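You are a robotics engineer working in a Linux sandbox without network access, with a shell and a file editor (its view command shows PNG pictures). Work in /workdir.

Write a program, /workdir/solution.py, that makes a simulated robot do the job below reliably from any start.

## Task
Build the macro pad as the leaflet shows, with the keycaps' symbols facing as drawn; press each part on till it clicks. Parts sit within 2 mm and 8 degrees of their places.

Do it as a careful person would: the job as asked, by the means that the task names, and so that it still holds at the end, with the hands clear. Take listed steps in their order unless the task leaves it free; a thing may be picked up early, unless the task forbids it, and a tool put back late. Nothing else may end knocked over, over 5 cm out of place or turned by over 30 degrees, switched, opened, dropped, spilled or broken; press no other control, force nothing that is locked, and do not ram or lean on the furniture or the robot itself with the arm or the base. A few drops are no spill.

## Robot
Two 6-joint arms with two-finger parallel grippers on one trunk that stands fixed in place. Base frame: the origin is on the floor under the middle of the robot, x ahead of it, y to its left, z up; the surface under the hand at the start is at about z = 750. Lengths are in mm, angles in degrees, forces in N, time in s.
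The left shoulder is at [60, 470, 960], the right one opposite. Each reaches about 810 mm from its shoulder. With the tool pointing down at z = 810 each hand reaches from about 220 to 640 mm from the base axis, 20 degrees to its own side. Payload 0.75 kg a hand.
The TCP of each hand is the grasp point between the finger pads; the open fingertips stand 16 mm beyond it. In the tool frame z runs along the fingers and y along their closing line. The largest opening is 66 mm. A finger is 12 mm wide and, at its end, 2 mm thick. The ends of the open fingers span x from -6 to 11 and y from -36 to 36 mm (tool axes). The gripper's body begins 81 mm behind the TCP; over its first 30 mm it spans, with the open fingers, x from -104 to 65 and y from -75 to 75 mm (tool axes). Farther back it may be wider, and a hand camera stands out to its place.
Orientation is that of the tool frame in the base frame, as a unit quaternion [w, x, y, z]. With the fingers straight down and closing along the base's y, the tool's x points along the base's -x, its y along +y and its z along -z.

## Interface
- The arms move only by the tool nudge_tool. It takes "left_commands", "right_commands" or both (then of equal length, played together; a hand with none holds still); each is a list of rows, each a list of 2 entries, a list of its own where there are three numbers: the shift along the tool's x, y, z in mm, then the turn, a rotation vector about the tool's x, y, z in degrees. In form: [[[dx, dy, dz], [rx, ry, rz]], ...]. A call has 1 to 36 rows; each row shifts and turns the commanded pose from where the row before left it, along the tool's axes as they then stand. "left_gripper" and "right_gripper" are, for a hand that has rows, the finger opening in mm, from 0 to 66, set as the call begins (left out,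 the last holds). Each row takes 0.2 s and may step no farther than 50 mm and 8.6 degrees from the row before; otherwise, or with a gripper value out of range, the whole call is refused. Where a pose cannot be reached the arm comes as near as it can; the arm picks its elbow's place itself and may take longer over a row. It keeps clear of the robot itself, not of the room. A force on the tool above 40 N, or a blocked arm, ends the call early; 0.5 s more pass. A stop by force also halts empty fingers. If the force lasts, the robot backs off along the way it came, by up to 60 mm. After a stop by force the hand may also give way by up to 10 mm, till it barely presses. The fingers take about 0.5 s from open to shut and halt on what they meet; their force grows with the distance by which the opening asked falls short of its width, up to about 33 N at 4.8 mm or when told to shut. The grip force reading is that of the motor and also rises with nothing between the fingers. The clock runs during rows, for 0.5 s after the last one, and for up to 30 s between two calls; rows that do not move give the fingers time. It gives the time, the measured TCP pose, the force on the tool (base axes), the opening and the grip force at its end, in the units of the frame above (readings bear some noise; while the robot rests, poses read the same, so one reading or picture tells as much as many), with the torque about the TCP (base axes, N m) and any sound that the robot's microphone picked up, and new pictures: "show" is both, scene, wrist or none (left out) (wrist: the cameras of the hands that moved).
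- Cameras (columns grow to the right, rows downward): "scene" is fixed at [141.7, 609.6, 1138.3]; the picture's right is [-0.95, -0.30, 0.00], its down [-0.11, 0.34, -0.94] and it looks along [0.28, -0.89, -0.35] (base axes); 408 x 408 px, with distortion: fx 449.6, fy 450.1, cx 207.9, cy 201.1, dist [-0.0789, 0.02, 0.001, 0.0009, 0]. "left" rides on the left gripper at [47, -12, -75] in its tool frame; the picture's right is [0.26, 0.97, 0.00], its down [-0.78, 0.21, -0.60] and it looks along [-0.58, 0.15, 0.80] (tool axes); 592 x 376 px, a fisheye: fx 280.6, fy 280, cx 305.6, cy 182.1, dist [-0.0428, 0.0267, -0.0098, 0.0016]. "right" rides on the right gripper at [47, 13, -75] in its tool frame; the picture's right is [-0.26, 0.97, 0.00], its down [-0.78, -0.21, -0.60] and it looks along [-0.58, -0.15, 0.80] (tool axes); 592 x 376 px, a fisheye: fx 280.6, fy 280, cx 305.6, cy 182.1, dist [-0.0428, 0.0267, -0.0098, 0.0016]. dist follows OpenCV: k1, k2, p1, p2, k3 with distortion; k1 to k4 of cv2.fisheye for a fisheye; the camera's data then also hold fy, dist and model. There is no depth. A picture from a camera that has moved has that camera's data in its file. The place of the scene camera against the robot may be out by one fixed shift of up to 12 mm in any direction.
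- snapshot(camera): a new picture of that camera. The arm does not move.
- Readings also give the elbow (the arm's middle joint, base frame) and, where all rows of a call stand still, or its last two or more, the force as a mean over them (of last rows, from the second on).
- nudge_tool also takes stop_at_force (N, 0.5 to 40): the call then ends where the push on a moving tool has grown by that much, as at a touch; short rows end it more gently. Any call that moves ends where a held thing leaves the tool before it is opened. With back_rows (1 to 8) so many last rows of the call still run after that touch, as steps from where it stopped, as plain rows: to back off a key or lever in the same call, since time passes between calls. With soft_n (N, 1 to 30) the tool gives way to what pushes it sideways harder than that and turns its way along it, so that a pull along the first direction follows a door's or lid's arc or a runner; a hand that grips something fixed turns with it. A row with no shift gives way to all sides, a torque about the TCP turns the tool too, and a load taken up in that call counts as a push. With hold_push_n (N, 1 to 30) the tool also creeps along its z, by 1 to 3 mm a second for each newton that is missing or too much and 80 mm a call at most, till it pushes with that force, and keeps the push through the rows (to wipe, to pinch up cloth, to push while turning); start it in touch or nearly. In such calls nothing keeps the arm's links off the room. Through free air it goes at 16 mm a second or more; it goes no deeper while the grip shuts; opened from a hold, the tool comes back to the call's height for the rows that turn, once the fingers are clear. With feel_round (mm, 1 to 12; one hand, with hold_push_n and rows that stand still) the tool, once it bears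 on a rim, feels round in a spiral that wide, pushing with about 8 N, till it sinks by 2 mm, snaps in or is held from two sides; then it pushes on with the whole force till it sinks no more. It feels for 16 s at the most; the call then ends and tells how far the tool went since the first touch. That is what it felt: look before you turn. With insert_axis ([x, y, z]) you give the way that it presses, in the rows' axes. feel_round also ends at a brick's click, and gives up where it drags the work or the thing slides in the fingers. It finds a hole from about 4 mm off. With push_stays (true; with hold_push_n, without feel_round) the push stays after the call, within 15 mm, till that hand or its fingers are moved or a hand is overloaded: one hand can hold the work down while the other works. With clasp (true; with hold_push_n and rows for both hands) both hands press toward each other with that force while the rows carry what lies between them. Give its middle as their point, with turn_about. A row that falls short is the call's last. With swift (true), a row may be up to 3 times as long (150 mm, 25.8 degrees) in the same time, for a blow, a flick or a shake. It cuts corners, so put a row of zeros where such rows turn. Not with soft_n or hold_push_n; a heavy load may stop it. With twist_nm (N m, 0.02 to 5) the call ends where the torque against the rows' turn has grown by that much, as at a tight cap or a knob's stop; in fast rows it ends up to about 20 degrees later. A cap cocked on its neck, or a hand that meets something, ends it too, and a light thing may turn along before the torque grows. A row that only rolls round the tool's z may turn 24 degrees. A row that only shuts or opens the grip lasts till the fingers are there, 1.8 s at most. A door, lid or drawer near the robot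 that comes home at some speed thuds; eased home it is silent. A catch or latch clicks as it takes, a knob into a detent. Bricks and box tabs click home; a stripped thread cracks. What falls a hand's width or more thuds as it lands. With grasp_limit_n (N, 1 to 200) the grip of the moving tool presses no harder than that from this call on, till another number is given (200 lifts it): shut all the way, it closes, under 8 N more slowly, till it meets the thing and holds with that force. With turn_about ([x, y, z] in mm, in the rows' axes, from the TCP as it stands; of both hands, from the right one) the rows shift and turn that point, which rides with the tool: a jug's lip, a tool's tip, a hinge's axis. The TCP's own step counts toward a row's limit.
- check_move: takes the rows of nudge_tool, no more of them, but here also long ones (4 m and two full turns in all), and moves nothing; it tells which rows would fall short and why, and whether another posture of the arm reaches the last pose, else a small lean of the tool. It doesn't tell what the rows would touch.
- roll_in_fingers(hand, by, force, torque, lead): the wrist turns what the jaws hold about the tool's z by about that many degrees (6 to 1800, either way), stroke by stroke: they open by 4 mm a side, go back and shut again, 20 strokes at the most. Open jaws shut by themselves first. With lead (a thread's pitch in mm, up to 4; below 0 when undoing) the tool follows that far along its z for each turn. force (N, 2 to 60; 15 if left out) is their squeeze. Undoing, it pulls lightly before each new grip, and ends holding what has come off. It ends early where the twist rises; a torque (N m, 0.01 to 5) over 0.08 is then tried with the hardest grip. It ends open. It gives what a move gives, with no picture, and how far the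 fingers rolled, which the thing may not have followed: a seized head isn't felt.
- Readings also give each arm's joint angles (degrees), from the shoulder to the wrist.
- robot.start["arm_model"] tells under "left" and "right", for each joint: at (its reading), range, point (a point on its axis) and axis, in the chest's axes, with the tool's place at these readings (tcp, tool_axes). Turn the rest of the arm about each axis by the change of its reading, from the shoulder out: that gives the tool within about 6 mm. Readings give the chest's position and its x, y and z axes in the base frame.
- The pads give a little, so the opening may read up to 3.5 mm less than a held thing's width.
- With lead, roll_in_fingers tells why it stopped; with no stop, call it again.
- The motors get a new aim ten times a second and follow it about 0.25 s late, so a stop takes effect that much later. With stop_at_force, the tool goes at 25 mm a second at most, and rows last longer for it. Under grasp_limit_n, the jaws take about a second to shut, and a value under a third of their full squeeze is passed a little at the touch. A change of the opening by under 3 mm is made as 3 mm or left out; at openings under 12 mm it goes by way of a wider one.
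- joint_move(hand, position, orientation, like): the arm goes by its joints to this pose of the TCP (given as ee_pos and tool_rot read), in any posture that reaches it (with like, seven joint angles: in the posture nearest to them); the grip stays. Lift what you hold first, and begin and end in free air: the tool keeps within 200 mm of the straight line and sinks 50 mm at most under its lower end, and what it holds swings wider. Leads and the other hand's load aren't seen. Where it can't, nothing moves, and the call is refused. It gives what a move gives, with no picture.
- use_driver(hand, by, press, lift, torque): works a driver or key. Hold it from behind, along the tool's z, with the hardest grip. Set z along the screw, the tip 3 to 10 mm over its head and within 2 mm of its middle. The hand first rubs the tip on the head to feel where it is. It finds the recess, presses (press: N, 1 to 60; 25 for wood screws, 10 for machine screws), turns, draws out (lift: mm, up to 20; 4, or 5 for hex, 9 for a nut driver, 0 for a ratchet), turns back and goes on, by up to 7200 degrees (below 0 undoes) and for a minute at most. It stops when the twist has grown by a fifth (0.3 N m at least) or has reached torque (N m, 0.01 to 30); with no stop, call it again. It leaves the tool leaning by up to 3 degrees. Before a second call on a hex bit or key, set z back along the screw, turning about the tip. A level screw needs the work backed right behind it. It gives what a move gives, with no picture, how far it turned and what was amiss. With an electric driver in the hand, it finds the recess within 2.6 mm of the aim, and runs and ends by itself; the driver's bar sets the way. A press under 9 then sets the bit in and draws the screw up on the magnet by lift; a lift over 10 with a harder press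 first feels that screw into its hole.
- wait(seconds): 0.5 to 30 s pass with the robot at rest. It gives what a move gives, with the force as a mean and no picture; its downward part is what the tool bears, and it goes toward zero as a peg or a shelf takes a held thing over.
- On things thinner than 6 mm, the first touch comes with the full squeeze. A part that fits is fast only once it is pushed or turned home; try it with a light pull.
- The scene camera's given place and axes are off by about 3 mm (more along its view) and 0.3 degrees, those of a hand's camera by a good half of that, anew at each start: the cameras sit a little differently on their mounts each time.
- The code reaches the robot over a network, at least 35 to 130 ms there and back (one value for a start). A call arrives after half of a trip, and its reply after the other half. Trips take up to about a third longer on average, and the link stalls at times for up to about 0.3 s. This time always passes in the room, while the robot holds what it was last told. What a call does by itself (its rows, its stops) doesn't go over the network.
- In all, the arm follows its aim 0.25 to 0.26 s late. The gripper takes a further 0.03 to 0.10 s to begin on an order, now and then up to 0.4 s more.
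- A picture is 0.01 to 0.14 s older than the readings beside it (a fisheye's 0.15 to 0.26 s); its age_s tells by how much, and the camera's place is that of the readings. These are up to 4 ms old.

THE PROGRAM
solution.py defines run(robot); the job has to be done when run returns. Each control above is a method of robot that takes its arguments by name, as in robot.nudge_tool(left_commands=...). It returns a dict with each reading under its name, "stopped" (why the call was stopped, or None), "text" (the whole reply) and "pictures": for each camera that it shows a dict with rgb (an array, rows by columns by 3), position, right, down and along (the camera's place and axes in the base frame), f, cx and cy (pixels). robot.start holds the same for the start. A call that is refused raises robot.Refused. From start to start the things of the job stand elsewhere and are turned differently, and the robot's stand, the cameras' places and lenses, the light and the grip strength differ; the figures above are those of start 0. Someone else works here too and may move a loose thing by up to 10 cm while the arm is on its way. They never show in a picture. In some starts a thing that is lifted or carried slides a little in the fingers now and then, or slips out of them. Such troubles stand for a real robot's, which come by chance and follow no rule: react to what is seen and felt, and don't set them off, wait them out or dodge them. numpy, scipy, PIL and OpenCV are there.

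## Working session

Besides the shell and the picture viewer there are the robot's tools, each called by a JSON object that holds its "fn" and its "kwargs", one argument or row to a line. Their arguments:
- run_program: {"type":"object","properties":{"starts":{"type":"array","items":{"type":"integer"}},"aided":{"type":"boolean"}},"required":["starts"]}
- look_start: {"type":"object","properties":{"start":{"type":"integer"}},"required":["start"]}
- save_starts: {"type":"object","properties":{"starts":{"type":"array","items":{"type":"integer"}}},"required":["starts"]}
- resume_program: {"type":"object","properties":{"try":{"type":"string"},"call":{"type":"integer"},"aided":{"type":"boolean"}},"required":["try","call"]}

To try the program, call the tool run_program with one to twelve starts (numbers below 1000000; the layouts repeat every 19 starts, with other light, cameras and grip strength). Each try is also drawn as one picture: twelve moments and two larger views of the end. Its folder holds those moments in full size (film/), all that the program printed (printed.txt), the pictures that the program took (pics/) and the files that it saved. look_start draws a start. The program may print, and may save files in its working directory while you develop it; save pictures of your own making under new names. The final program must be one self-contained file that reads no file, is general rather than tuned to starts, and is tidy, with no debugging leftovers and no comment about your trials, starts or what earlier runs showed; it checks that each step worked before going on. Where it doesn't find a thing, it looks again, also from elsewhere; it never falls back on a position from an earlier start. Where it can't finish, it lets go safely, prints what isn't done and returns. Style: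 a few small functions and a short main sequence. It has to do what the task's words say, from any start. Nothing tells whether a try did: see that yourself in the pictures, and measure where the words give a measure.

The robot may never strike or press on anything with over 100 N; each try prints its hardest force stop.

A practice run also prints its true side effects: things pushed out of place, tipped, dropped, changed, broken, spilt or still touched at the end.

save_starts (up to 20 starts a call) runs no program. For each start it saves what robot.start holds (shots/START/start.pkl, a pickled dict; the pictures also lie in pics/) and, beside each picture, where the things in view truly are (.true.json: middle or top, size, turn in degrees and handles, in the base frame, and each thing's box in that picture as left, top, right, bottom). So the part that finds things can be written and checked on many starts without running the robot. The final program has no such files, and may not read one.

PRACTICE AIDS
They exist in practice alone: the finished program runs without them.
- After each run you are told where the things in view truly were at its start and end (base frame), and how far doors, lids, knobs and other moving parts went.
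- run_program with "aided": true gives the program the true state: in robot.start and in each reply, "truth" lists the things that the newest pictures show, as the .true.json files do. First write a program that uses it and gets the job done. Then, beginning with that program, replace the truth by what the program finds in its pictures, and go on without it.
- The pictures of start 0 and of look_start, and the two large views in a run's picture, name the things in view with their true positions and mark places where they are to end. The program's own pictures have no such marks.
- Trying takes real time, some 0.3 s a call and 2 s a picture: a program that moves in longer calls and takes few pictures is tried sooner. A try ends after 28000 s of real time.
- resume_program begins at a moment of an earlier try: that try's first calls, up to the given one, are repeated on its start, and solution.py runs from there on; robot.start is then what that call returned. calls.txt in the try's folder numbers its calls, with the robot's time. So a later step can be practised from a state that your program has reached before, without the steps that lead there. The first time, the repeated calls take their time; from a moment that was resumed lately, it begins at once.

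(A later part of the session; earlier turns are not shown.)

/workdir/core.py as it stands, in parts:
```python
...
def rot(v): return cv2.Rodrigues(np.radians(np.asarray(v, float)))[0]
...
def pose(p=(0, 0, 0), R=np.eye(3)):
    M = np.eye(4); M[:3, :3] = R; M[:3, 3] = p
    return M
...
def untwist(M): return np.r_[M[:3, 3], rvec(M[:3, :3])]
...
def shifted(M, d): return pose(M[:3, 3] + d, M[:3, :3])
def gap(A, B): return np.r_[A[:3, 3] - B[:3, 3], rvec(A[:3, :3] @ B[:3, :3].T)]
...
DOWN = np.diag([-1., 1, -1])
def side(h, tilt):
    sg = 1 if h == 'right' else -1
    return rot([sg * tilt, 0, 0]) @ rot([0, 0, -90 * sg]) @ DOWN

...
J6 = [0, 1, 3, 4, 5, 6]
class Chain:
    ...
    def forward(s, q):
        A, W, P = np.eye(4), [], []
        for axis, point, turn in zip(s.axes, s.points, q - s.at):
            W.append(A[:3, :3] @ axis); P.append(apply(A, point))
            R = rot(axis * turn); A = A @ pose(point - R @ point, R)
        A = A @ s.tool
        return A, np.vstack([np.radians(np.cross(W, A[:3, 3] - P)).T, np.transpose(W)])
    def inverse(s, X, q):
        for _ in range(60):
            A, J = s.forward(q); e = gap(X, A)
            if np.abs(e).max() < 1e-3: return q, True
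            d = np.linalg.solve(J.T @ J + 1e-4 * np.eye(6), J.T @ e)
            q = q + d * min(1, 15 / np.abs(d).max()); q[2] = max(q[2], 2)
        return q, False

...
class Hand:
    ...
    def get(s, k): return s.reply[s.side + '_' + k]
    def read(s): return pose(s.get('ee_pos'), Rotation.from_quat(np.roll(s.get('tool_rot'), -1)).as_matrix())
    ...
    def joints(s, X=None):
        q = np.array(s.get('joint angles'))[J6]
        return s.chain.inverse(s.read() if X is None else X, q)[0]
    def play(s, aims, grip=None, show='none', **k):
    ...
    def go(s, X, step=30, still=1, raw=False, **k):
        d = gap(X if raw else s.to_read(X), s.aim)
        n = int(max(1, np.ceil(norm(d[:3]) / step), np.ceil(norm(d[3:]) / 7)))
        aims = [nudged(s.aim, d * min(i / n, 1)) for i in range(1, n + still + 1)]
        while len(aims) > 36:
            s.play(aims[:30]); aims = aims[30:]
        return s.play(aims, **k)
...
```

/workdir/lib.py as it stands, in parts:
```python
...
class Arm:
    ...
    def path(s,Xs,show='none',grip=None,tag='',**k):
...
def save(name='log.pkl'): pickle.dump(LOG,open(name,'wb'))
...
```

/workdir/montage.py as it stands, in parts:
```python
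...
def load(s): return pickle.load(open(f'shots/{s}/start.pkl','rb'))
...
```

{"fn": "run_program", "kwargs": {
  "starts": [0],
  "aided": true
}}

```text
start 0: the program ran to its end; ended at 164 s after 148 calls; force stops 0; side effects: none; picture: runs/011_start0/film.png
truly, at the start (base frame, mm): key switch middle [435.0, 125.0, 768.0], turned -90.0 degrees; key switch middle [435.0, 90.0, 768.0], turned -90.0 degrees; key switch middle [435.0, 55.0, 768.0], turned -90.0 degrees; key switch middle [435.0, 20.0, 768.0], turned -90.0 degrees; key switch middle [375.0, 125.0, 768.0], turned -90.0 degrees; key switch middle [375.0, 90.0, 768.0], turned -90.0 degrees; key switch middle [375.0, 55.0, 768.0], turned -90.0 degrees; key switch middle [375.0, 20.0, 768.0], turned -90.0 degrees; red keycap middle [387.0, -301.0, 764.0], turned -90.0 degrees; orange keycap middle [447.0, -203.0, 764.0], turned -90.0 degrees; yellow keycap middle [327.0, -252.0, 764.0], turned -90.0 degrees; green keycap middle [447.0, -301.0, 764.0], turned -90.0 degrees; teal keycap middle [447.0, -252.0, 764.0], turned -90.0 degrees; blue keycap middle [327.0, -203.0, 764.0], turned -90.0 degrees; purple keycap middle [387.0, -252.0, 764.0], turned -90.0 degrees; white keycap middle [387.0, -203.0, 764.0], turned -90.0 degrees
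truly, at the end (base frame, mm): key switch middle [432.0, 126.0, 768.0], turned -90.0 degrees; key switch middle [397.0, -52.0, 784.0], turned -88.0 degrees; key switch middle [403.0, -76.0, 781.0], turned -40.0 degrees; key switch middle [403.0, -95.0, 778.0], turned -89.0 degrees; key switch middle [373.0, 126.0, 768.0], turned -90.0 degrees; key switch middle [373.0, 91.0, 768.0], turned -90.0 degrees; key switch middle [373.0, 56.0, 768.0], turned -90.0 degrees; key switch middle [373.0, 21.0, 768.0], turned -90.0 degrees; red keycap middle [387.0, -300.0, 764.0], turned -90.0 degrees; orange keycap middle [446.0, -202.0, 764.0], turned -90.0 degrees; yellow keycap middle [327.0, -251.0, 764.0], turned -90.0 degrees; green keycap middle [447.0, -300.0, 764.0], turned -90.0 degrees; teal keycap middle [447.0, -251.0, 764.0], turned -90.0 degrees; blue keycap middle [326.0, -202.0, 764.0], turned -90.0 degrees; purple keycap middle [387.0, -251.0, 764.0], turned -90.0 degrees; white keycap middle [386.0, -202.0, 764.0], turned -90.0 degrees
  4.45  2.77 -5.16 -0.26] [-4.9, 5.6, 15.9] 14.4
20 [ 5.22  5.6   3.66  2.69 -5.28 -0.39] [-5.1, 5.1, 21.4] 14.4
25 [ 5.37  5.44  3.47  2.51 -5.15 -0.51] [-0.7, 1.3, 31.5] 14.4
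30 [ 5.32  5.49  3.45  2.69 -4.97 -0.48] [-2.8, 2.3, 37.1] 14.4
  look 0.59 539 [ 0.26  0.26  3.41 -0.54  0.49  2.21]
  inhand 0.42 64 [407.83 -70.14 771.94   5.22  -9.66  -2.62] truth ('key switch', [407.0, -71.0, 784.0], -88.0, 35, [772.0, 797.0])
  look 0.61 678 [ 0.01  1.51  2.46 -1.56  0.57  2.45]
('key switch', [402.0, -77.0, 781.0], -23.0, 95, [770.0, 792.0])
0.3333333333333333 [  6.25   4.76   4.01   3.81 -10.93  -1.44]
===== 1 8.3
  settle 10 [[2.1, -4.6, 2.7], [0.2, 4.5, 0.3], [2.0, -0.7, 0.6], [-8.6, 0.0, 0.4]] [-0.33  3.58 -1.99  0.66  3.67  2.12 -0.58  1.39 -4.38 -1.42  1.69  0.13]
  look 0.45 322 [-0.18  1.77  3.05 -3.89 -0.37  3.87]
  settle 10 [[0.7, -1.7, 1.3], [0.8, -1.4, 1.1], [-2.0, 0.2, -3.0], [0.9, -0.3, -1.7]] [-0.41  3.42 -2.86 -0.34  3.46  1.78 -0.53  1.71 -3.82 -1.14  2.69  0.38]
  look 0.45 375 [ 0.67  1.38  2.77 -3.47  0.21  4.26]
tip [ 1.67 -3.61  6.24]
opening 14.0 33.1
  look 0.46 606 [-1.25  1.56  2.21 -1.86  0.37  2.58]
  inhand 0.5 64 [399.47 -56.95 806.63   1.62 -12.43  -3.48] truth ('key switch', [401.0, -53.0, 816.0], -95.0, 15, [805.0, 827.0])
  settle 10 [[0.2, 0.7, -1.2], [-0.1, -0.2, -0.9], [-0.1, 1.3, -2.2], [-2.6, 4.4, -1.5]] [-0.4   4.37 -3.11  0.79  4.33  1.64 -0.79  1.96 -5.41 -0.89  2.94  0.63]
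  look 0.59 696 [ 1.04  0.52  3.84 -1.05  1.03  2.82]
  inhand 0.56 62 [399.55 -54.41 774.63  -1.51   4.54   0.84] truth ('key switch', [402.0, -49.0, 784.0], -90.0, 30, [772.0, 797.0])
hover [-1.21  2.64  6.82 -1.51  4.54  0.84] [11.6, -14.5, -3.0] 14.0
4 [-1.51  3.2   6.89 -1.31  4.25  0.99] [1.4, -2.0, 7.5] 14.0
8 [-1.61  3.    6.69 -1.32  4.21  0.83] [-6.1, 5.6, 8.6] 14.0
12 [-1.61  3.    6.59 -1.32  4.21  0.83] [7.5, -9.6, 13.2] 14.0
16 [-2.1   2.36  5.3  -1.48  4.16  0.68] [-3.4, 2.2, 18.2] 14.0
20 [-4.09  2.22  1.8  -1.25  4.49  0.92] [5.1, -8.0, 20.0] 14.0
25 [-4.14  2.27  1.72 -1.41  4.64  0.89] [-1.9, 1.9, 29.3] 14.0
30 [-4.24  2.26  1.64 -1.44  4.97  0.89] [-4.9, 3.0, 34.9] 14.0
  look 0.57 721 [ 1.27  0.53  3.47 -0.97  1.18  2.69]
  inhand 0.35 63 [396.   -54.92 769.09  -0.05  11.14   0.83] truth ('key switch', [400.0, -51.0, 784.0], -95.0, 40, [770.0, 797.0])
  look 0.49 732 [-0.3   0.32  3.14 -0.78  0.4   2.32]
('key switch', [397.0, -52.0, 784.0], -88.0, 38, [770.0, 797.0])
0.42857142857142855 [-4.82  3.06  1.19 -1.15 11.11  3.26]
```

```bash
cd /workdir; cat $(ls -d runs/* | tail -1)/printed.txt | cut -c1-220
```

```text
mount 0.93 [ 0.62  1.09 -2.65 -0.07  0.08 -0.09]
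===== 3 5
  settle 7 [[-0.9, 0.5, -1.1], [-1.0, 1.5, -1.7], [1.0, 0.1, 0.9], [0.9, 0.2, -0.2]] [ 0.21  0.41  0.35 -0.01  0.13  0.18 -0.09 -0.96 -0.32 -0.23 -0.44 -0.14]
  look 0.85 715 [ 2.57  1.51  2.62 -0.99  2.26  3.91]
  settle 10 [[-2.4, -0.6, -0.1], [1.7, -0.1, 1.0], [-0.2, 1.4, -1.6], [-1.3, 0.6, -0.1]] [ 0.28  0.31  0.26  0.15 -0.11  0.18 -0.14 -1.11 -0.33 -0.45 -0.31 -0.36]
  look 0.84 667 [ 2.83  1.81  2.24 -0.82  2.27  4.03]
tip [-1.05 -2.11  4.52]
opening 14.0 33.4
  look 0.94 394 [ 1.75  1.4   2.57 -0.95  2.48  3.57]
  inhand 0.86 64 [400.28 -94.86 795.83   1.07 -15.7   -1.19] truth ('key switch', [398.0, -95.0, 805.0], -92.0, 16, [794.0, 816.0])
  settle 10 [[0.3, 3.9, -0.1], [0.4, 3.9, -0.0], [0.4, 4.2, -0.2], [0.3, 4.3, -0.1]] [ 0.18  2.81  0.26  0.36  2.39  2.68 -0.83 -1.11 -2.83 -0.13 -0.31 -0.36]
  look 0.92 376 [ 1.78  1.05  3.65 -0.44  2.54  3.41]
  inhand 0.75 64 [401.79 -91.14 775.61  -0.12  -1.64   1.  ] truth ('key switch', [401.0, -91.0, 785.0], -89.0, 1, [776.0, 794.0])
hover [ 0.7   3.95  7.81 -0.12 -1.64  1.  ] [2.1, -3.9, 7.4] 14.0
4 [-0.3   5.28  7.77  0.1  -2.23  1.56] [10.7, -13.6, 5.8] 14.0
8 [-0.51  5.69  7.86  0.11 -2.61  1.41] [-3.8, 3.3, 8.7] 14.0
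12 [-1.86  5.87  5.14  0.45 -2.35  1.62] [-5.1, 4.5, 11.7] 14.0
16 [-1.78  5.85  4.85  0.4  -2.24  1.76] [5.2, -7.0, 19.0] 14.0
20 [-1.9   5.88  4.77  0.1  -2.23  1.56] [3.5, -7.7, 21.6] 14.0
25 [-1.95  5.8   4.69 -0.2  -2.38  1.73] [12.8, -15.1, 25.4] 14.0
30 [-2.34  5.61  4.82 -0.5  -2.32  2.02] [-2.6, 0.1, 29.9] 14.0
  look 0.93 370 [ 2.31  0.82  3.41 -0.48  2.55  3.45]
  inhand 0.78 68 [399.27 -90.08 772.49  -1.31  -1.36   2.48] truth ('key switch', [399.0, -89.0, 782.0], -88.0, 0, [773.0, 791.0])
  look 0.91 466 [ 2.03 -0.14  3.38 -0.37  2.43  3.39]
('key switch', [396.0, -89.0, 782.0], -87.0, 0, [773.0, 791.0])
0.8947368421052632 [-1.37  5.12  4.95 -0.72 -1.32  2.64]
===== 2 7
  settle 8 [[-1.9, -1.0, 19.7], [11.3, -3.7, 3.7], [0.6, -2.1, 1.6], [0.1, -0.4, 0.5]] [-0.24  3.34  0.26 -0.14  3.61  2.43 -0.61 -0.86 -3.69 -0.98 -0.06  0.14]
  look 0.8 486 [ 2.92  1.73  2.94 -1.4   1.91  4.43]
  settle 10 [[-0.2, -0.0, 0.1], [-0.9, 4.5, -6.7], [0.2, 1.6, -0.5], [0.2, 0.4, -0.6]] [-0.34  3.37 -0.49 -0.64  3.93  1.99 -0.58 -0.36 -4.03 -1.18  0.44  0.39]
  look 0.77 458 [ 3.05  2.12  2.8  -1.27  1.92  4.35]
tip [ 0.3  -2.23  6.29]
opening 14.4 33.0
  look 0.86 474 [ 3.04 -0.31  2.68 -0.88  2.11  3.18]
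  inhand 0.81 68 [397.4  -77.64 807.42  -3.43  -3.13  -0.49] truth ('key switch', [396.0, -75.0, 816.0], -91.0, 3, [806.0, 826.0])
  settle 10 [[-7.2, 11.9, 1.8], [-0.4, 2.9, -1.6], [3.7, -7.5, 1.5], [8.4, -0.3, 23.9]] [-0.38  4.16 -0.74  1.16  4.39  1.74 -0.99  0.14 -5.52 -0.93  0.69  0.13]
  look 0.69 489 [-0.43  0.52  3.21 -1.45  0.6   2.44]
  inhand 0.83 65 [406.71 -74.88 799.     1.92  -4.85  -0.93] truth ('key switch', [408.0, -74.0, 807.0], -90.0, 3, [798.0, 817.0])
hover [ 5.46  1.05 31.19  1.92 -4.85 -0.93] [3.3, -4.9, -6.2] 14.4
4 [ 4.59 10.19 16.91  3.61 -4.81 -0.28] [-1.5, 1.3, -2.6] 14.4
8 [ 5.15  9.37  9.13  3.26 -5.06 -0.54] [0.6, -1.8, 3.9] 14.4
12 [ 5.11  7.05  7.24  2.87 -4.9  -0.25] [-5.9, 8.0, 14.2] 14.4
16 [ 5.09  5.82  4.45  2.77 -5.16 -0.26] [-4.9, 5.6, 15.9] 14.4
20 [ 5.22  5.6   3.66  2.69 -5.28 -0.39] [-5.1, 5.1, 21.4] 14.4
25 [ 5.37  5.44  3.47  2.51 -5.15 -0.51] [-0.7, 1.3, 31.5] 14.4
30 [ 5.32  5.49  3.45  2.69 -4.97 -0.48] [-2.8, 2.3, 37.1] 14.4
  look 0.59 539 [ 0.26  0.26  3.41 -0.54  0.49  2.21]
  inhand 0.42 64 [407.83 -70.14 771.94   5.22  -9.66  -2.62] truth ('key switch', [407.0, -71.0, 784.0], -88.0, 35, [772.0, 797.0])
  look 0.61 678 [ 0.01  1.51  2.46 -1.56  0.57  2.45]
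('key switch', [402.0, -77.0, 781.0], -23.0, 95, [770.0, 792.0])
0.3333333333333333 [  6.25   4.76   4.01   3.81 -10.93  -1.44]
===== 1 8.3
  settle 10 [[2.1, -4.6, 2.7], [0.2, 4.5, 0.3], [2.0, -0.7, 0.6], [-8.6, 0.0, 0.4]] [-0.33  3.58 -1.99  0.66  3.67  2.12 -0.58  1.39 -4.38 -1.42  1.69  0.13]
  look 0.45 322 [-0.18  1.77  3.05 -3.89 -0.37  3.87]
  settle 10 [[0.7, -1.7, 1.3], [0.8, -1.4, 1.1], [-2.0, 0.2, -3.0], [0.9, -0.3, -1.7]] [-0.41  3.42 -2.86 -0.34  3.46  1.78 -0.53  1.71 -3.82 -1.14  2.69  0.38]
  look 0.45 375 [ 0.67  1.38  2.77 -3.47  0.21  4.26]
tip [ 1.67 -3.61  6.24]
opening 14.0 33.1
  look 0.46 606 [-1.25  1.56  2.21 -1.86  0.37  2.58]
  inhand 0.5 64 [399.47 -56.95 806.63   1.62 -12.43  -3.48] truth ('key switch', [401.0, -53.0, 816.0], -95.0, 15, [805.0, 827.0])
  settle 10 [[0.2, 0.7, -1.2], [-0.1, -0.2, -0.9], [-0.1, 1.3, -2.2], [-2.6, 4.4, -1.5]] [-0.4   4.37 -3.11  0.79  4.33  1.64 -0.79  1.96 -5.41 -0.89  2.94  0.63]
  look 0.59 696 [ 1.04  0.52  3.84 -1.05  1.03  2.82]
  inhand 0.56 62 [399.55 -54.41 774.63  -1.51   4.54   0.84] truth ('key switch', [402.0, -49.0, 784.0], -90.0, 30, [772.0, 797.0])
hover [-1.21  2.64  6.82 -1.51  4.54  0.84] [11.6, -14.5, -3.0] 14.0
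4 [-1.51  3.2   6.89 -1.31  4.25  0.99] [1.4, -2.0, 7.5] 14.0
8 [-1.61  3.    6.69 -1.32  4.21  0.83] [-6.1, 5.6, 8.6] 14.0
12 [-1.61  3.    6.59 -1.32  4.21  0.83] [7.5, -9.6, 13.2] 14.0
16 [-2.1   2.36  5.3  -1.48  4.16  0.68] [-3.4, 2.2, 18.2] 14.0
20 [-4.09  2.22  1.8  -1.25  4.49  0.92] [5.1, -8.0, 20.0] 14.0
25 [-4.14  2.27  1.72 -1.41  4.64  0.89] [-1.9, 1.9, 29.3] 14.0
30 [-4.24  2.26  1.64 -1.44  4.97  0.89] [-4.9, 3.0, 34.9] 14.0
  look 0.57 721 [ 1.27  0.53  3.47 -0.97  1.18  2.69]
  inhand 0.35 63 [396.   -54.92 769.09  -0.05  11.14   0.83] truth ('key switch', [400.0, -51.0, 784.0], -95.0, 40, [770.0, 797.0])
  look 0.49 732 [-0.3   0.32  3.14 -0.78  0.4   2.32]
('key switch', [397.0, -52.0, 784.0], -88.0, 38, [770.0, 797.0])
0.42857142857142855 [-4.82  3.06  1.19 -1.15 11.11  3.26]
```

```bash
cd /workdir && cat > t3.py <<'E'
from core import *
import pickle,sys
L=pickle.load(open(sys.argv[1]+'/log.pkl','rb'))
st=pickle.load(open('shots/0/start.pkl','rb'));ch={h:Chain(st['arm_model'][h]) for h in('left','right')}
print(ch['left'].range.T)
for i,e in enumerate(L[int(sys.argv[2]):int(sys.argv[3])]):
    if 'rep' not in e: print('pic');continue
    r=e['rep'];h=e['h'];q=np.array(r[h+'_joint angles'])[J6];c,ok=ch[h].inverse(e['C'],q)
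    print(i+int(sys.argv[2]),r['clock'],np.array(r[h+'_ee_pos']),np.array(r[h+'_ee_pos'])-e['C'][:3,3],q,c-q,ok,r[h+'_contact_force'],[l for l in r['text'].split('\n') if not l.startswith(('left_','right_','clock','chest'))])
E
python3 t3.py runs/011_start0 10 45 | cut -c1-330
```

```text
[[-175. -104.    2. -175. -105. -175.]
 [ 175.   70.  178.  175.  126.  175.]]
10 15.2 [434.9  23.1 790.6] [ 3.62 -1.04  6.13] [ 43.1  46.3  75.6  31.8  41.8 107.3] [ 0.22  0.37  0.51 -0.09 -0.26  0.25] True [-1.6, 1.0, 2.3] ["left joints allow a turn about the tool's z of: [280.0, -60.0]"]
pic
12 16.4 [432.9  22.3 776.6] [ 3.13 -1.01  6.22] [ 43.3  47.9  75.6  32.7  40.7 106.5] [ 0.16  0.21  0.89  0.46 -0.92 -0.61] True [-0.6, 1.6, 3.3] ["left joints allow a turn about the tool's z of: [280.0, -70.0]"]
13 17.5 [432.5  23.2 773.4] [-2.3   0.66 -9.79] [ 43.3  47.9  76.3  33.2  39.7 106. ] [-0.14 -1.15  0.44  0.21 -0.17 -0.36] True [9.4, -7.9, -5.1] ["left joints allow a turn about the tool's z of: [280.0, -70.0]"]
14 18.3 [431.8  22.8 774.8] [ -4.83   2.77 -13.9 ] [ 43.3  47.8  76.4  33.4  39.9 105.9] [-0.16 -1.16 -0.58 -0.2   0.45 -0.02] True [3.6, -3.4, -6.1] ["left joints allow a turn about the tool's z of: [280.0, -70.0]"]
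15 19.2 [431.6  22.9 775.1] [ -5.49   2.65 -14.3 ] [ 43.3  47.7  76.3  33.4  40.  105.9] [-0.22 -1.1  -0.57 -0.29  0.5   0.13] True [1.1, -2.8, -5.7] ["left joints allow a turn about the tool's z of: [280.0, -70.0]"]
16 20.0 [432.7  22.4 777.5] [-3.35  0.52 -5.07] [ 43.3  47.7  75.7  32.7  40.6 106.4] [-0.25 -0.38 -0.1   0.23  0.02 -0.51] True [-4.9, 3.4, -0.6] ["left joints allow a turn about the tool's z of: [280.0, -70.0]"]
17 20.9 [433.4  22.5 776.5] [-0.95 -1.73 -1.86] [ 43.3  47.7  76.1  32.9  40.  106.4] [-0.26 -0.42  0.49  0.48 -0.22 -0.17] True [5.7, -5.1, -1.3] ["left joints allow a turn about the tool's z of: [280.0, -70.0]"]
18 21.7 [430.2  22.2 776. ] [ 0.13 -1.32 -1.33] [ 43.3  47.7  76.2  33.7  40.7 106.2] [-0.04 -0.38  0.48 -0.13 -0.32  0.13] True [1.3, -1.3, -0.5] ["left joints allow a turn about the tool's z of: [280.0, -70.0]"]
19 22.5 [434.1  22.7 777.1] [-3.66  1.05 -5.02] [ 43.1  47.7  76.   33.5  40.2 106.2] [-0.08 -0.37 -0.2  -0.32 -0.35 -0.04] True [-4.3, 4.2, 0.7] ["left joints allow a turn about the tool's z of: [280.0, -70.0]"]
20 23.4 [432.2  24.2 774.6] [ 2.16  1.26 -2.76] [ 43.1  47.7  76.5  33.5  40.  105.9] [ 0.34 -0.41  0.15 -0.48  0.15  0.27] True [5.3, -4.5, -1.4] ["left joints allow a turn about the tool's z of: [280.0, -70.0]"]
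21 24.2 [431.2  23.3 776.1] [-1.34  3.5  -5.36] [ 43.2  47.7  76.1  33.1  40.7 105.8] [ 0.32 -0.41 -0.25 -0.33 -0.39 -0.13] True [-4.9, 3.5, -0.4] ["left joints allow a turn about the tool's z of: [280.0, -70.0]"]
pic
23 26.1 [431.1  22.4 776.2] [-1.44  2.6  -5.26] [ 43.4  47.7  76.   32.8  40.5 105.6] [ 0.12 -0.41 -0.15 -0.03 -0.19  0.07] True [-1.1, 0.8, -0.3] ["left joints allow a turn about the tool's z of: [280.0, -70.0]"]
24 27.7 [428.   24.6 799. ] [ -3.1   2.2 -12.2] [ 43.4  45.   76.1  30.9  43.8 108.3] [-0.01 -1.12 -0.26 -0.4   0.13  0.32] True [6.0, -6.1, -5.3] ["left joints allow a turn about the tool's z of: [280.0, -60.0]"]
25 29.4 [396.4 -91.9 811.5] [-0.8   0.17  1.6 ] [ 54.1  58.2  47.4  21.1  52.5 129.4] [-0.12  0.19  0.05  0.36 -0.28 -0.26] True [-10.3, 12.5, 1.5] ["left joints allow a turn about the tool's z of: [300.0, -40.0]"]
pic
27 30.9 [402.3 -90.6 792.9] [-1.17  0.96  4.36] [ 50.6  69.8  28.8  29.6  67.4 132.2] [ -0.6    6.59 -12.1    1.     6.68   3.32] True [-12.5, 14.0, 2.4] ['left hand out of reach, approached as far as the arm can: row 3 (row 3: joint 2 at its end (1 is at the shoulder); short by 4.0 mm and 2.0 degrees)', "left joints allow a tur
28 31.8 [401.7 -90.9 792.7] [-3.08 -0.89  5.22] [ 50.6  70.2  28.   29.9  68.1 132.7] [ -0.85   6.44 -11.55   0.95   6.23   3.07] True [-11.1, 13.8, 2.9] ["left joints allow a turn about the tool's z of: [300.0, -40.0]"]
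29 32.6 [403.4 -89.8 793.1] [-2.67 -1.35  6.68] [ 50.4  70.2  28.   30.   68.1 132.8] [ -0.9    6.69 -11.8    1.1    6.48   3.22] True [-8.4, 10.2, 2.5] ["left joints allow a turn about the tool's z of: [300.0, -40.0]"]
30 33.4 [404.1 -88.1 791.6] [-2.04 -0.46  6.26] [ 50.1  70.3  28.3  30.5  68.1 132.8] [ -0.72   6.83 -12.35   0.84   6.73   3.47] True [3.7, -4.2, 1.6] ["left joints allow a turn about the tool's z of: [300.0, -40.0]"]
31 34.5 [402.  -88.2 789.8] [5.25 3.83 7.09] [ 50.4  70.3  28.4  30.1  68.2 133.2] [  0.03   7.08 -12.69   0.57   6.88   3.32] True [5.2, -4.6, 4.0] ["left joints allow a turn about the tool's z of: [300.0, -40.0]"]
32 35.3 [401.9 -88.2 789.8] [-2.75 -1.51  7.42] [ 50.2  70.3  28.7  30.7  68.1 133.1] [ -0.79   7.33 -13.24   0.64   7.23   3.66] True [6.0, -7.2, 2.0] ["left joints allow a turn about the tool's z of: [300.0, -40.0]"]
33 36.2 [402.  -87.9 789.8] [-5.18 -4.56 11.19] [ 50.3  70.3  28.5  30.2  68.3 133.4] [ -0.92   7.59 -13.3   -0.2    7.28   3.62] True [-7.8, 8.4, 4.4] ["left joints allow a turn about the tool's z of: [300.0, -40.0]"]
34 37.0 [402.2 -87.8 789.8] [-2.73 -3.27 10.64] [ 50.2  70.3  28.6  30.7  68.2 133.4] [ -0.92   7.84 -13.65   0.48   7.63   3.87] True [2.0, -4.5, 3.1] ["left joints allow a turn about the tool's z of: [300.0, -40.0]"]
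35 37.9 [402.1 -87.6 789.7] [ 0.83 -2.38 13.69] [ 50.3  70.1  28.9  30.3  68.  133.3] [ -0.49   8.29 -14.2   -0.09   8.08   4.22] True [2.7, -2.6, 6.9] ["left joints allow a turn about the tool's z of: [300.0, -40.0]"]
36 38.7 [402.1 -87.4 789.7] [-1.9  -4.3  13.69] [ 50.1  69.9  29.4  31.   67.9 133.1] [ -0.83   8.74 -14.95   0.06   8.43   4.67] True [2.1, -3.9, 7.4] ["left joints allow a turn about the tool's z of: [300.0, -40.0]"]
pic
38 40.0 [400.9 -86.1 789.7] [-0.65 -4.2  12.23] [ 50.3  68.1  33.   30.8  65.6 132.7] [-0.55  3.46 -4.76  0.11  3.54  1.59] True [10.7, -13.6, 5.8] ["left joints allow a turn about the tool's z of: [300.0, -40.0]"]
39 41.4 [400.6 -85.7 789.8] [ 1.34 -7.2  22.18] [ 50.4  67.6  33.8  30.5  65.2 132.4] [-0.65  4.62 -5.21  0.22  4.08  1.89] True [-3.8, 3.3, 8.7] ["left joints allow a turn about the tool's z of: [300.0, -40.0]"]
40 42.9 [399.3 -85.6 787.1] [  2.42 -10.62  29.13] [ 50.5  67.8  33.9  30.5  65.1 132.8] [-0.75  5.07 -4.96  0.03  4.32  1.5 ] True [-5.1, 4.5, 11.7] ["left joints allow a turn about the tool's z of: [300.0, -40.0]"]
41 44.3 [399.4 -85.6 786.8] [  5.11 -14.37  41.18] [ 50.5  67.9  33.9  30.5  65.1 132.9] [-0.75  5.9  -4.62 -0.11  4.24  1.26] True [5.2, -7.0, 19.0] ["left joints allow a turn about the tool's z of: [300.0, -40.0]"]
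42 45.8 [399.3 -85.5 786.7] [  7.64 -18.07  50.94] [ 50.4  67.7  34.3  31.   64.9 132.3] [-0.65  6.79 -4.67 -0.8   4.56  1.85] True [3.5, -7.7, 21.6] ["left joints allow a turn about the tool's z of: [0.0, 0.0]"]
43 46.8 [399.2 -85.5 786.6] [ 10.94 -22.98  62.76] [ 50.4  67.1  35.7  31.2  63.8 131.8] [-0.65  8.23 -5.63 -1.24  5.82  2.34] True [12.8, -15.1, 25.4] ['left hand out of reach, approached as far as the arm can: row 2 (row 2: joint 2 at its end (1 is at the shoulder); short by 5.0 mm and 1.0 degrees)', "left joints allow a turn 
44 48.2 [398.8 -85.6 786.7] [ 14.1  -28.18  74.63] [ 50.3  66.7  36.7  31.7  63.1 131.5] [-0.55  9.47 -6.19 -1.98  6.68  2.64] True [-2.6, 0.1, 29.9] ["left joints allow a turn about the tool's z of: [0.0, 0.0]"]
```

```bash
cd /workdir && cat > solution.py <<'E'
import sys,pickle,time
sys.path.insert(0,'/workdir')
from core import *
def run(robot):
    r=Hand(robot,'right');l=Hand(robot,'left')
    r.go(pose([300,-280,970],DOWN))
    S=side('left',30);X=pose([420,20,850],S)
    l.go(X,grip=20);q0=l.joints(X);J=l.chain.forward(q0)[1]
    err=lambda:l.read()[:3,3]-X[:3,3]
    fk=lambda dq:l.chain.forward(q0+dq)[0]
    def stat(name,E,t0): E=np.array(E);print(name,'mean',E.mean(0),'sd',E.std(0),'real',round(time.time()-t0,1),'clock',l.reply['clock']);print(E.T)
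    for name,up,down in [('B fast',[8,8],[4,0]),('B slow',[4,8,8],[6,4,3,2,1,.5,0]),('B vslow',[4,8,8],list(np.arange(6,-.1,-.4)))]:
        E=[];t0=time.time()
        for i in range(8):
            l.play([shifted(X,[0,0,z]) for z in up+down]);E.append(err())
        stat(name,E,t0)
    for name,amp,dec,n in [('C a',1.5,.8,10),('C b',1.2,.9,20)]:
        E=[];t0=time.time();u=np.array([.35,.9,.6,.6,.6,.6])
        for i in range(8):
            l.play([fk(np.array([0,-.35,0,0,0,0])+u*amp*(-dec)**k) for k in range(n)]+[fk(np.array([0,-.35,0,0,0,0]))]);E.append(err())
        stat(name,E,t0)
    for name,d in [('diag',np.array([1,1,1,1,1,1.]))]:
        E=[];t0=time.time()
        for i in range(8):
            l.play([fk(-d*np.array([.5,1,1,1,1,1])*a) for a in (1,2,2,1.5,1,.6,.3,0)]);E.append(err())
        stat(name,E,t0)
    for j,off in [(0,.12),(0,-.12),(1,.15),(1,-.8),(2,.25),(2,-.25),(3,.2),(4,.2),(4,-.2)]:
        q=l.joints();c=q+[0,-.35,0,0,0,0];c[j]=q[j]+off;p=l.read()[:3,3];t0=time.time()
        l.play([l.chain.forward(c)[0]]*25);print('creep',j,off,l.read()[:3,3]-p,'unit',J[:3,j],l.joints()-q,round(time.time()-t0,1))
E
cat > reach.py <<'E'
from core import *
import pickle
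st=pickle.load(open('shots/0/start.pkl','rb'));ch=Chain(st['arm_model']['left'])
print(ch.points,ch.axes,ch.tool,ch.at)
for tilt in (0,15,25,30,35,40,45):
  for z in (762,778,790):
    out=[]
    for lim in (64,66,69):
        R=rot([0,-tilt,0])@rot([0,0,180])@DOWN
        q=np.array([0,40,80,0,50,170.]);best=0
        for r in range(450,800,2):
            q,ok=ch.inverse(pose(np.array([60+r,470,z])-R@[0,0,16],R),q)
            if ok and q[1]<lim: best=r
            if not ok: break
        out.append((best,round(best-216*np.sin(np.radians(tilt)))))
    print(tilt,z,out)
E
python3 reach.py
```

```text
[[  60.   470.   911.9]
 [  60.   470.   960. ]
 [ 168.3  321.9 1204.7]
 [ 285.6  161.5 1181.8]
 [ 344.2   81.3 1170.3]
 [ 343.    82.8 1065.6]] [[ 0.    0.   -1.  ]
 [ 0.81  0.59  0.  ]
 [ 0.81  0.59  0.  ]
 [-0.59  0.8   0.11]
 [ 0.81  0.59 -0.  ]
 [ 0.01 -0.01  1.  ]] [[ -1.     0.    -0.01 341.9 ]
 [  0.     1.     0.01  84.1 ]
 [  0.01   0.01  -1.   970.6 ]
 [  0.     0.     0.     1.  ]] [53.82 25.64 70.94  0.07 84.47 53.57]
0 762 [(588, 588), (594, 594), (598, 598)]
0 778 [(592, 592), (596, 596), (600, 600)]
0 790 [(594, 594), (596, 596), (600, 600)]
15 762 [(642, 586), (648, 592), (654, 598)]
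15 778 [(646, 590), (650, 594), (656, 600)]
15 790 [(648, 592), (652, 596), (656, 600)]
25 762 [(676, 585), (680, 589), (686, 595)]
25 778 [(680, 589), (684, 593), (690, 599)]
25 790 [(682, 591), (686, 595), (690, 599)]
30 762 [(690, 582), (694, 586), (702, 594)]
30 778 [(694, 586), (698, 590), (704, 596)]
30 790 [(696, 588), (700, 592), (706, 598)]
35 762 [(502, 378), (502, 378), (502, 378)]
35 778 [(484, 360), (484, 360), (484, 360)]
35 790 [(466, 342), (466, 342), (466, 342)]
40 762 [(564, 425), (564, 425), (564, 425)]
40 778 [(550, 411), (550, 411), (550, 411)]
40 790 [(536, 397), (536, 397), (536, 397)]
45 762 [(620, 467), (620, 467), (620, 467)]
45 778 [(608, 455), (608, 455), (608, 455)]
45 790 [(600, 447), (600, 447), (600, 447)]
```

{"fn": "run_program", "kwargs": {
  "starts": [0],
  "aided": true
}}

```text
start 0: the program ran to its end; ended at 204 s after 59 calls; force stops 0; side effects: none; picture: runs/012_start0/film.png
truly, at the start (base frame, mm): key switch middle [435.0, 125.0, 768.0], turned -90.0 degrees; key switch middle [435.0, 90.0, 768.0], turned -90.0 degrees; key switch middle [435.0, 55.0, 768.0], turned -90.0 degrees; key switch middle [435.0, 20.0, 768.0], turned -90.0 degrees; key switch middle [375.0, 125.0, 768.0], turned -90.0 degrees; key switch middle [375.0, 90.0, 768.0], turned -90.0 degrees; key switch middle [375.0, 55.0, 768.0], turned -90.0 degrees; key switch middle [375.0, 20.0, 768.0], turned -90.0 degrees; red keycap middle [387.0, -301.0, 764.0], turned -90.0 degrees; orange keycap middle [447.0, -203.0, 764.0], turned -90.0 degrees; yellow keycap middle [327.0, -252.0, 764.0], turned -90.0 degrees; green keycap middle [447.0, -301.0, 764.0], turned -90.0 degrees; teal keycap middle [447.0, -252.0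, 764.0], turned -90.0 degrees; blue keycap middle [327.0, -203.0, 764.0], turned -90.0 degrees; purple keycap middle [387.0, -252.0, 764.0], turned -90.0 degrees; white keycap middle [387.0, -203.0, 764.0], turned -90.0 degrees
truly, at the end (base frame, mm): key switch middle [435.0, 125.0, 768.0], turned -90.0 degrees; key switch middle [435.0, 90.0, 768.0], turned -90.0 degrees; key switch middle [435.0, 55.0, 768.0], turned -90.0 degrees; key switch middle [435.0, 20.0, 768.0], turned -90.0 degrees; key switch middle [375.0, 125.0, 768.0], turned -90.0 degrees; key switch middle [375.0, 90.0, 768.0], turned -90.0 degrees; key switch middle [375.0, 55.0, 768.0], turned -90.0 degrees; key switch middle [375.0, 20.0, 768.0], turned -90.0 degrees; red keycap middle [387.0, -301.0, 764.0], turned -90.0 degrees; orange keycap middle [447.0, -203.0, 764.0], turned -90.0 degrees; yellow keycap middle [327.0, -252.0, 764.0], turned -90.0 degrees; green keycap middle [447.0, -301.0, 764.0], turned -90.0 degrees; teal keycap middle [447.0, -252.0, 764.0], turned -90.0 degrees; blue keycap middle [327.0, -203.0, 764.0], turned -90.0 degrees; purple keycap middle [387.0, -252.0, 764.0], turned -90.0 degrees; white keycap middle [387.0, -203.0, 764.0], turned -90.0 degrees
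B fast mean [-0.85 -1.52  4.21] sd [0.33 0.63 1.07] real 11.7 clock 17.0
[[-0.6 -0.3 -0.5 -1.2 -1.  -1.  -0.9 -1.3]
 [-2.4 -2.4 -2.1 -1.1 -1.3 -1.2 -1.  -0.7]
 [ 5.7  5.6  4.9  4.1  4.1  3.8  2.8  2.7]]
B slow mean [-0.66 -0.94  2.5 ] sd [0.15 0.17 0.34] real 23.4 clock 38.1
[[-0.5 -0.8 -0.8 -0.9 -0.6 -0.5 -0.7 -0.5]
 [-1.2 -1.  -1.  -0.9 -0.9 -1.1 -0.7 -0.7]
 [ 3.   2.8  2.7  2.6  2.5  2.4  2.   2. ]]
B vslow mean [-1.34  1.36  1.35] sd [0.41 1.29 0.22] real 35.7 clock 73.7
[[-0.6 -0.9 -1.3 -1.7 -1.1 -1.8 -1.7 -1.6]
 [-0.4 -0.1  0.4  1.1  1.4  2.3  2.8  3.4]
 [ 1.8  1.4  1.2  1.3  1.4  1.   1.2  1.5]]
C a mean [-0.68  4.05  2.73] sd [0.81 0.73 1.44] real 26.4 clock 96.4
[[-1.4 -0.1 -0.8 -1.4 -1.9  0.4  0.4 -0.6]
 [ 3.7  4.3  4.3  2.9  4.9  5.2  3.8  3.3]
 [ 1.   2.1  0.8  2.6  2.1  3.9  5.1  4.2]]
C b mean [0.04 3.07 5.89] sd [0.73 0.55 0.66] real 41.6 clock 135.2
[[-0.1  0.3 -1.3 -0.7  0.3  1.1  0.8 -0.1]
 [ 3.2  3.   3.5  2.9  3.   3.5  3.7  1.8]
 [ 5.9  5.7  5.2  6.4  6.4  7.1  5.1  5.3]]
diag mean [ 3.91  1.48 11.92] sd [0.17 0.67 0.88] real 23.1 clock 153.2
[[ 3.9  4.1  3.7  3.9  4.1  4.   3.6  4. ]
 [ 1.7  1.6  2.1  2.4  0.6  0.7  2.   0.7]
 [11.  11.4 13.3 10.8 12.5 12.9 11.2 12.3]]
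creep 0 0.12 [-1.7  1.1  0.1] unit [-7.85 -6.28 -0.  ] [-0.01 -0.13  0.12 -0.07  0.5   0.07] 5.6
creep 0 -0.12 [-0.2  1.6  0.4] unit [-7.85 -6.28 -0.  ] [-0.09 -0.14  0.08 -0.23  0.33 -0.12] 5.2
creep 1 0.15 [-0.7  1.8 -0.3] unit [-1.38  1.34 -9.98] [-0.06 -0.08  0.06 -0.34  0.46  0.17] 5.2
creep 1 -0.8 [-0.8  1.4  1.1] unit [-1.38  1.34 -9.98] [-0.02 -0.16 -0.08 -0.44  0.64  0.35] 5.5
creep 2 0.25 [-2.   2.2 -0.4] unit [-3.84  3.74 -5.9 ] [-0.07 -0.13  0.17 -0.12  0.72 -0.01] 6.1
creep 2 -0.25 [-0.3  0.7  0.9] unit [-3.84  3.74 -5.9 ] [-0.04 -0.15  0.06 -0.07  0.2   0.07] 5.6
creep 3 0.2 [-1.2  1.1  0.8] unit [-1.1  -1.94  1.12] [-0.04 -0.11 -0.05 -0.11  0.64  0.12] 6.1
creep 4 0.2 [-0.4  1.7  0.8] unit [-3.13  1.33 -0.77] [-0.15 -0.1  -0.08 -0.1   0.66  0.18] 5.7
creep 4 -0.2 [0.4 2.4 0.5] unit [-3.13  1.33 -0.77] [-0.23 -0.12  0.04 -0.1   0.49 -0.05] 5.6
```

```bash
cd /workdir; cat $(ls -d runs/* | tail -1)/printed.txt | cut -c1-220
```

```text
B fast mean [-0.85 -1.52  4.21] sd [0.33 0.63 1.07] real 11.7 clock 17.0
[[-0.6 -0.3 -0.5 -1.2 -1.  -1.  -0.9 -1.3]
 [-2.4 -2.4 -2.1 -1.1 -1.3 -1.2 -1.  -0.7]
 [ 5.7  5.6  4.9  4.1  4.1  3.8  2.8  2.7]]
B slow mean [-0.66 -0.94  2.5 ] sd [0.15 0.17 0.34] real 23.4 clock 38.1
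[[-0.5 -0.8 -0.8 -0.9 -0.6 -0.5 -0.7 -0.5]
 [-1.2 -1.  -1.  -0.9 -0.9 -1.1 -0.7 -0.7]
 [ 3.   2.8  2.7  2.6  2.5  2.4  2.   2. ]]
B vslow mean [-1.34  1.36  1.35] sd [0.41 1.29 0.22] real 35.7 clock 73.7
[[-0.6 -0.9 -1.3 -1.7 -1.1 -1.8 -1.7 -1.6]
 [-0.4 -0.1  0.4  1.1  1.4  2.3  2.8  3.4]
 [ 1.8  1.4  1.2  1.3  1.4  1.   1.2  1.5]]
C a mean [-0.68  4.05  2.73] sd [0.81 0.73 1.44] real 26.4 clock 96.4
[[-1.4 -0.1 -0.8 -1.4 -1.9  0.4  0.4 -0.6]
 [ 3.7  4.3  4.3  2.9  4.9  5.2  3.8  3.3]
 [ 1.   2.1  0.8  2.6  2.1  3.9  5.1  4.2]]
C b mean [0.04 3.07 5.89] sd [0.73 0.55 0.66] real 41.6 clock 135.2
[[-0.1  0.3 -1.3 -0.7  0.3  1.1  0.8 -0.1]
 [ 3.2  3.   3.5  2.9  3.   3.5  3.7  1.8]
 [ 5.9  5.7  5.2  6.4  6.4  7.1  5.1  5.3]]
diag mean [ 3.91  1.48 11.92] sd [0.17 0.67 0.88] real 23.1 clock 153.2
[[ 3.9  4.1  3.7  3.9  4.1  4.   3.6  4. ]
 [ 1.7  1.6  2.1  2.4  0.6  0.7  2.   0.7]
 [11.  11.4 13.3 10.8 12.5 12.9 11.2 12.3]]
creep 0 0.12 [-1.7  1.1  0.1] unit [-7.85 -6.28 -0.  ] [-0.01 -0.13  0.12 -0.07  0.5   0.07] 5.6
creep 0 -0.12 [-0.2  1.6  0.4] unit [-7.85 -6.28 -0.  ] [-0.09 -0.14  0.08 -0.23  0.33 -0.12] 5.2
creep 1 0.15 [-0.7  1.8 -0.3] unit [-1.38  1.34 -9.98] [-0.06 -0.08  0.06 -0.34  0.46  0.17] 5.2
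creep 1 -0.8 [-0.8  1.4  1.1] unit [-1.38  1.34 -9.98] [-0.02 -0.16 -0.08 -0.44  0.64  0.35] 5.5
creep 2 0.25 [-2.   2.2 -0.4] unit [-3.84  3.74 -5.9 ] [-0.07 -0.13  0.17 -0.12  0.72 -0.01] 6.1
creep 2 -0.25 [-0.3  0.7  0.9] unit [-3.84  3.74 -5.9 ] [-0.04 -0.15  0.06 -0.07  0.2   0.07] 5.6
creep 3 0.2 [-1.2  1.1  0.8] unit [-1.1  -1.94  1.12] [-0.04 -0.11 -0.05 -0.11  0.64  0.12] 6.1
creep 4 0.2 [-0.4  1.7  0.8] unit [-3.13  1.33 -0.77] [-0.15 -0.1  -0.08 -0.1   0.66  0.18] 5.7
creep 4 -0.2 [0.4 2.4 0.5] unit [-3.13  1.33 -0.77] [-0.23 -0.12  0.04 -0.1   0.49 -0.05] 5.6
```

```bash
cd /workdir && cat > solution.py <<'E'
import sys,pickle,time
sys.path.insert(0,'/workdir')
from core import *
def run(robot):
    r=Hand(robot,'right');l=Hand(robot,'left');rng=np.random.default_rng(0)
    X={l:pose([420,60,850],side('left',30)),r:pose([420,-150,850],side('right',30))}
    l.go(pose([300,250,970],DOWN));r.go(X[r],grip=20);l.go(X[l],grip=20)
    q0={h:h.joints(X[h]) for h in X};out=[]
    def both(dqs):
        k={}
        for h in X:
            rows=[]
            for dq in dqs:
                A=h.chain.forward(q0[h]+dq)[0];d=untwist(inv(h.aim)@A);rows.append([d[:3].tolist(),d[3:].tolist()]);h.aim=A
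            k[h.side+'_commands']=rows
        l.reply=r.reply=robot.nudge_tool(**k)
    u=-np.array([.4,1,.7,.8,.8,.8])
    for name,prof in [('step',[2,2,0]),('fast',[2,2,1,0]),('med',[2,2,1.5,1,.6,.3,0]),('slow',[1.6,1.6,1.4,1.2,1,.8,.6,.4,.2,0]),('step',[2,2,0])]:
        E={h:[] for h in X}
        for i in range(10):
            t=rng.uniform(-.15,.15,6)
            both([t+u*a for a in prof])
            for h in X:
                J=h.chain.forward(q0[h])[1];Jt=np.vstack([np.degrees(J[:3])/1000,J[3:]])
                tau=Jt.T@np.r_[h.get('contact_force'),h.get('wrist_torque')]
                E[h].append(np.r_[h.joints()-q0[h]-t,gap(h.read(),h.chain.forward(q0[h]+t)[0])[:3],tau])
        for h in X: e=np.array(E[h]);print(name,h.side,'mean',e.mean(0),'\n      sd',e.std(0));out.append(e)
    np.save('e.npy',out)
E
```

```text
(no output)
```

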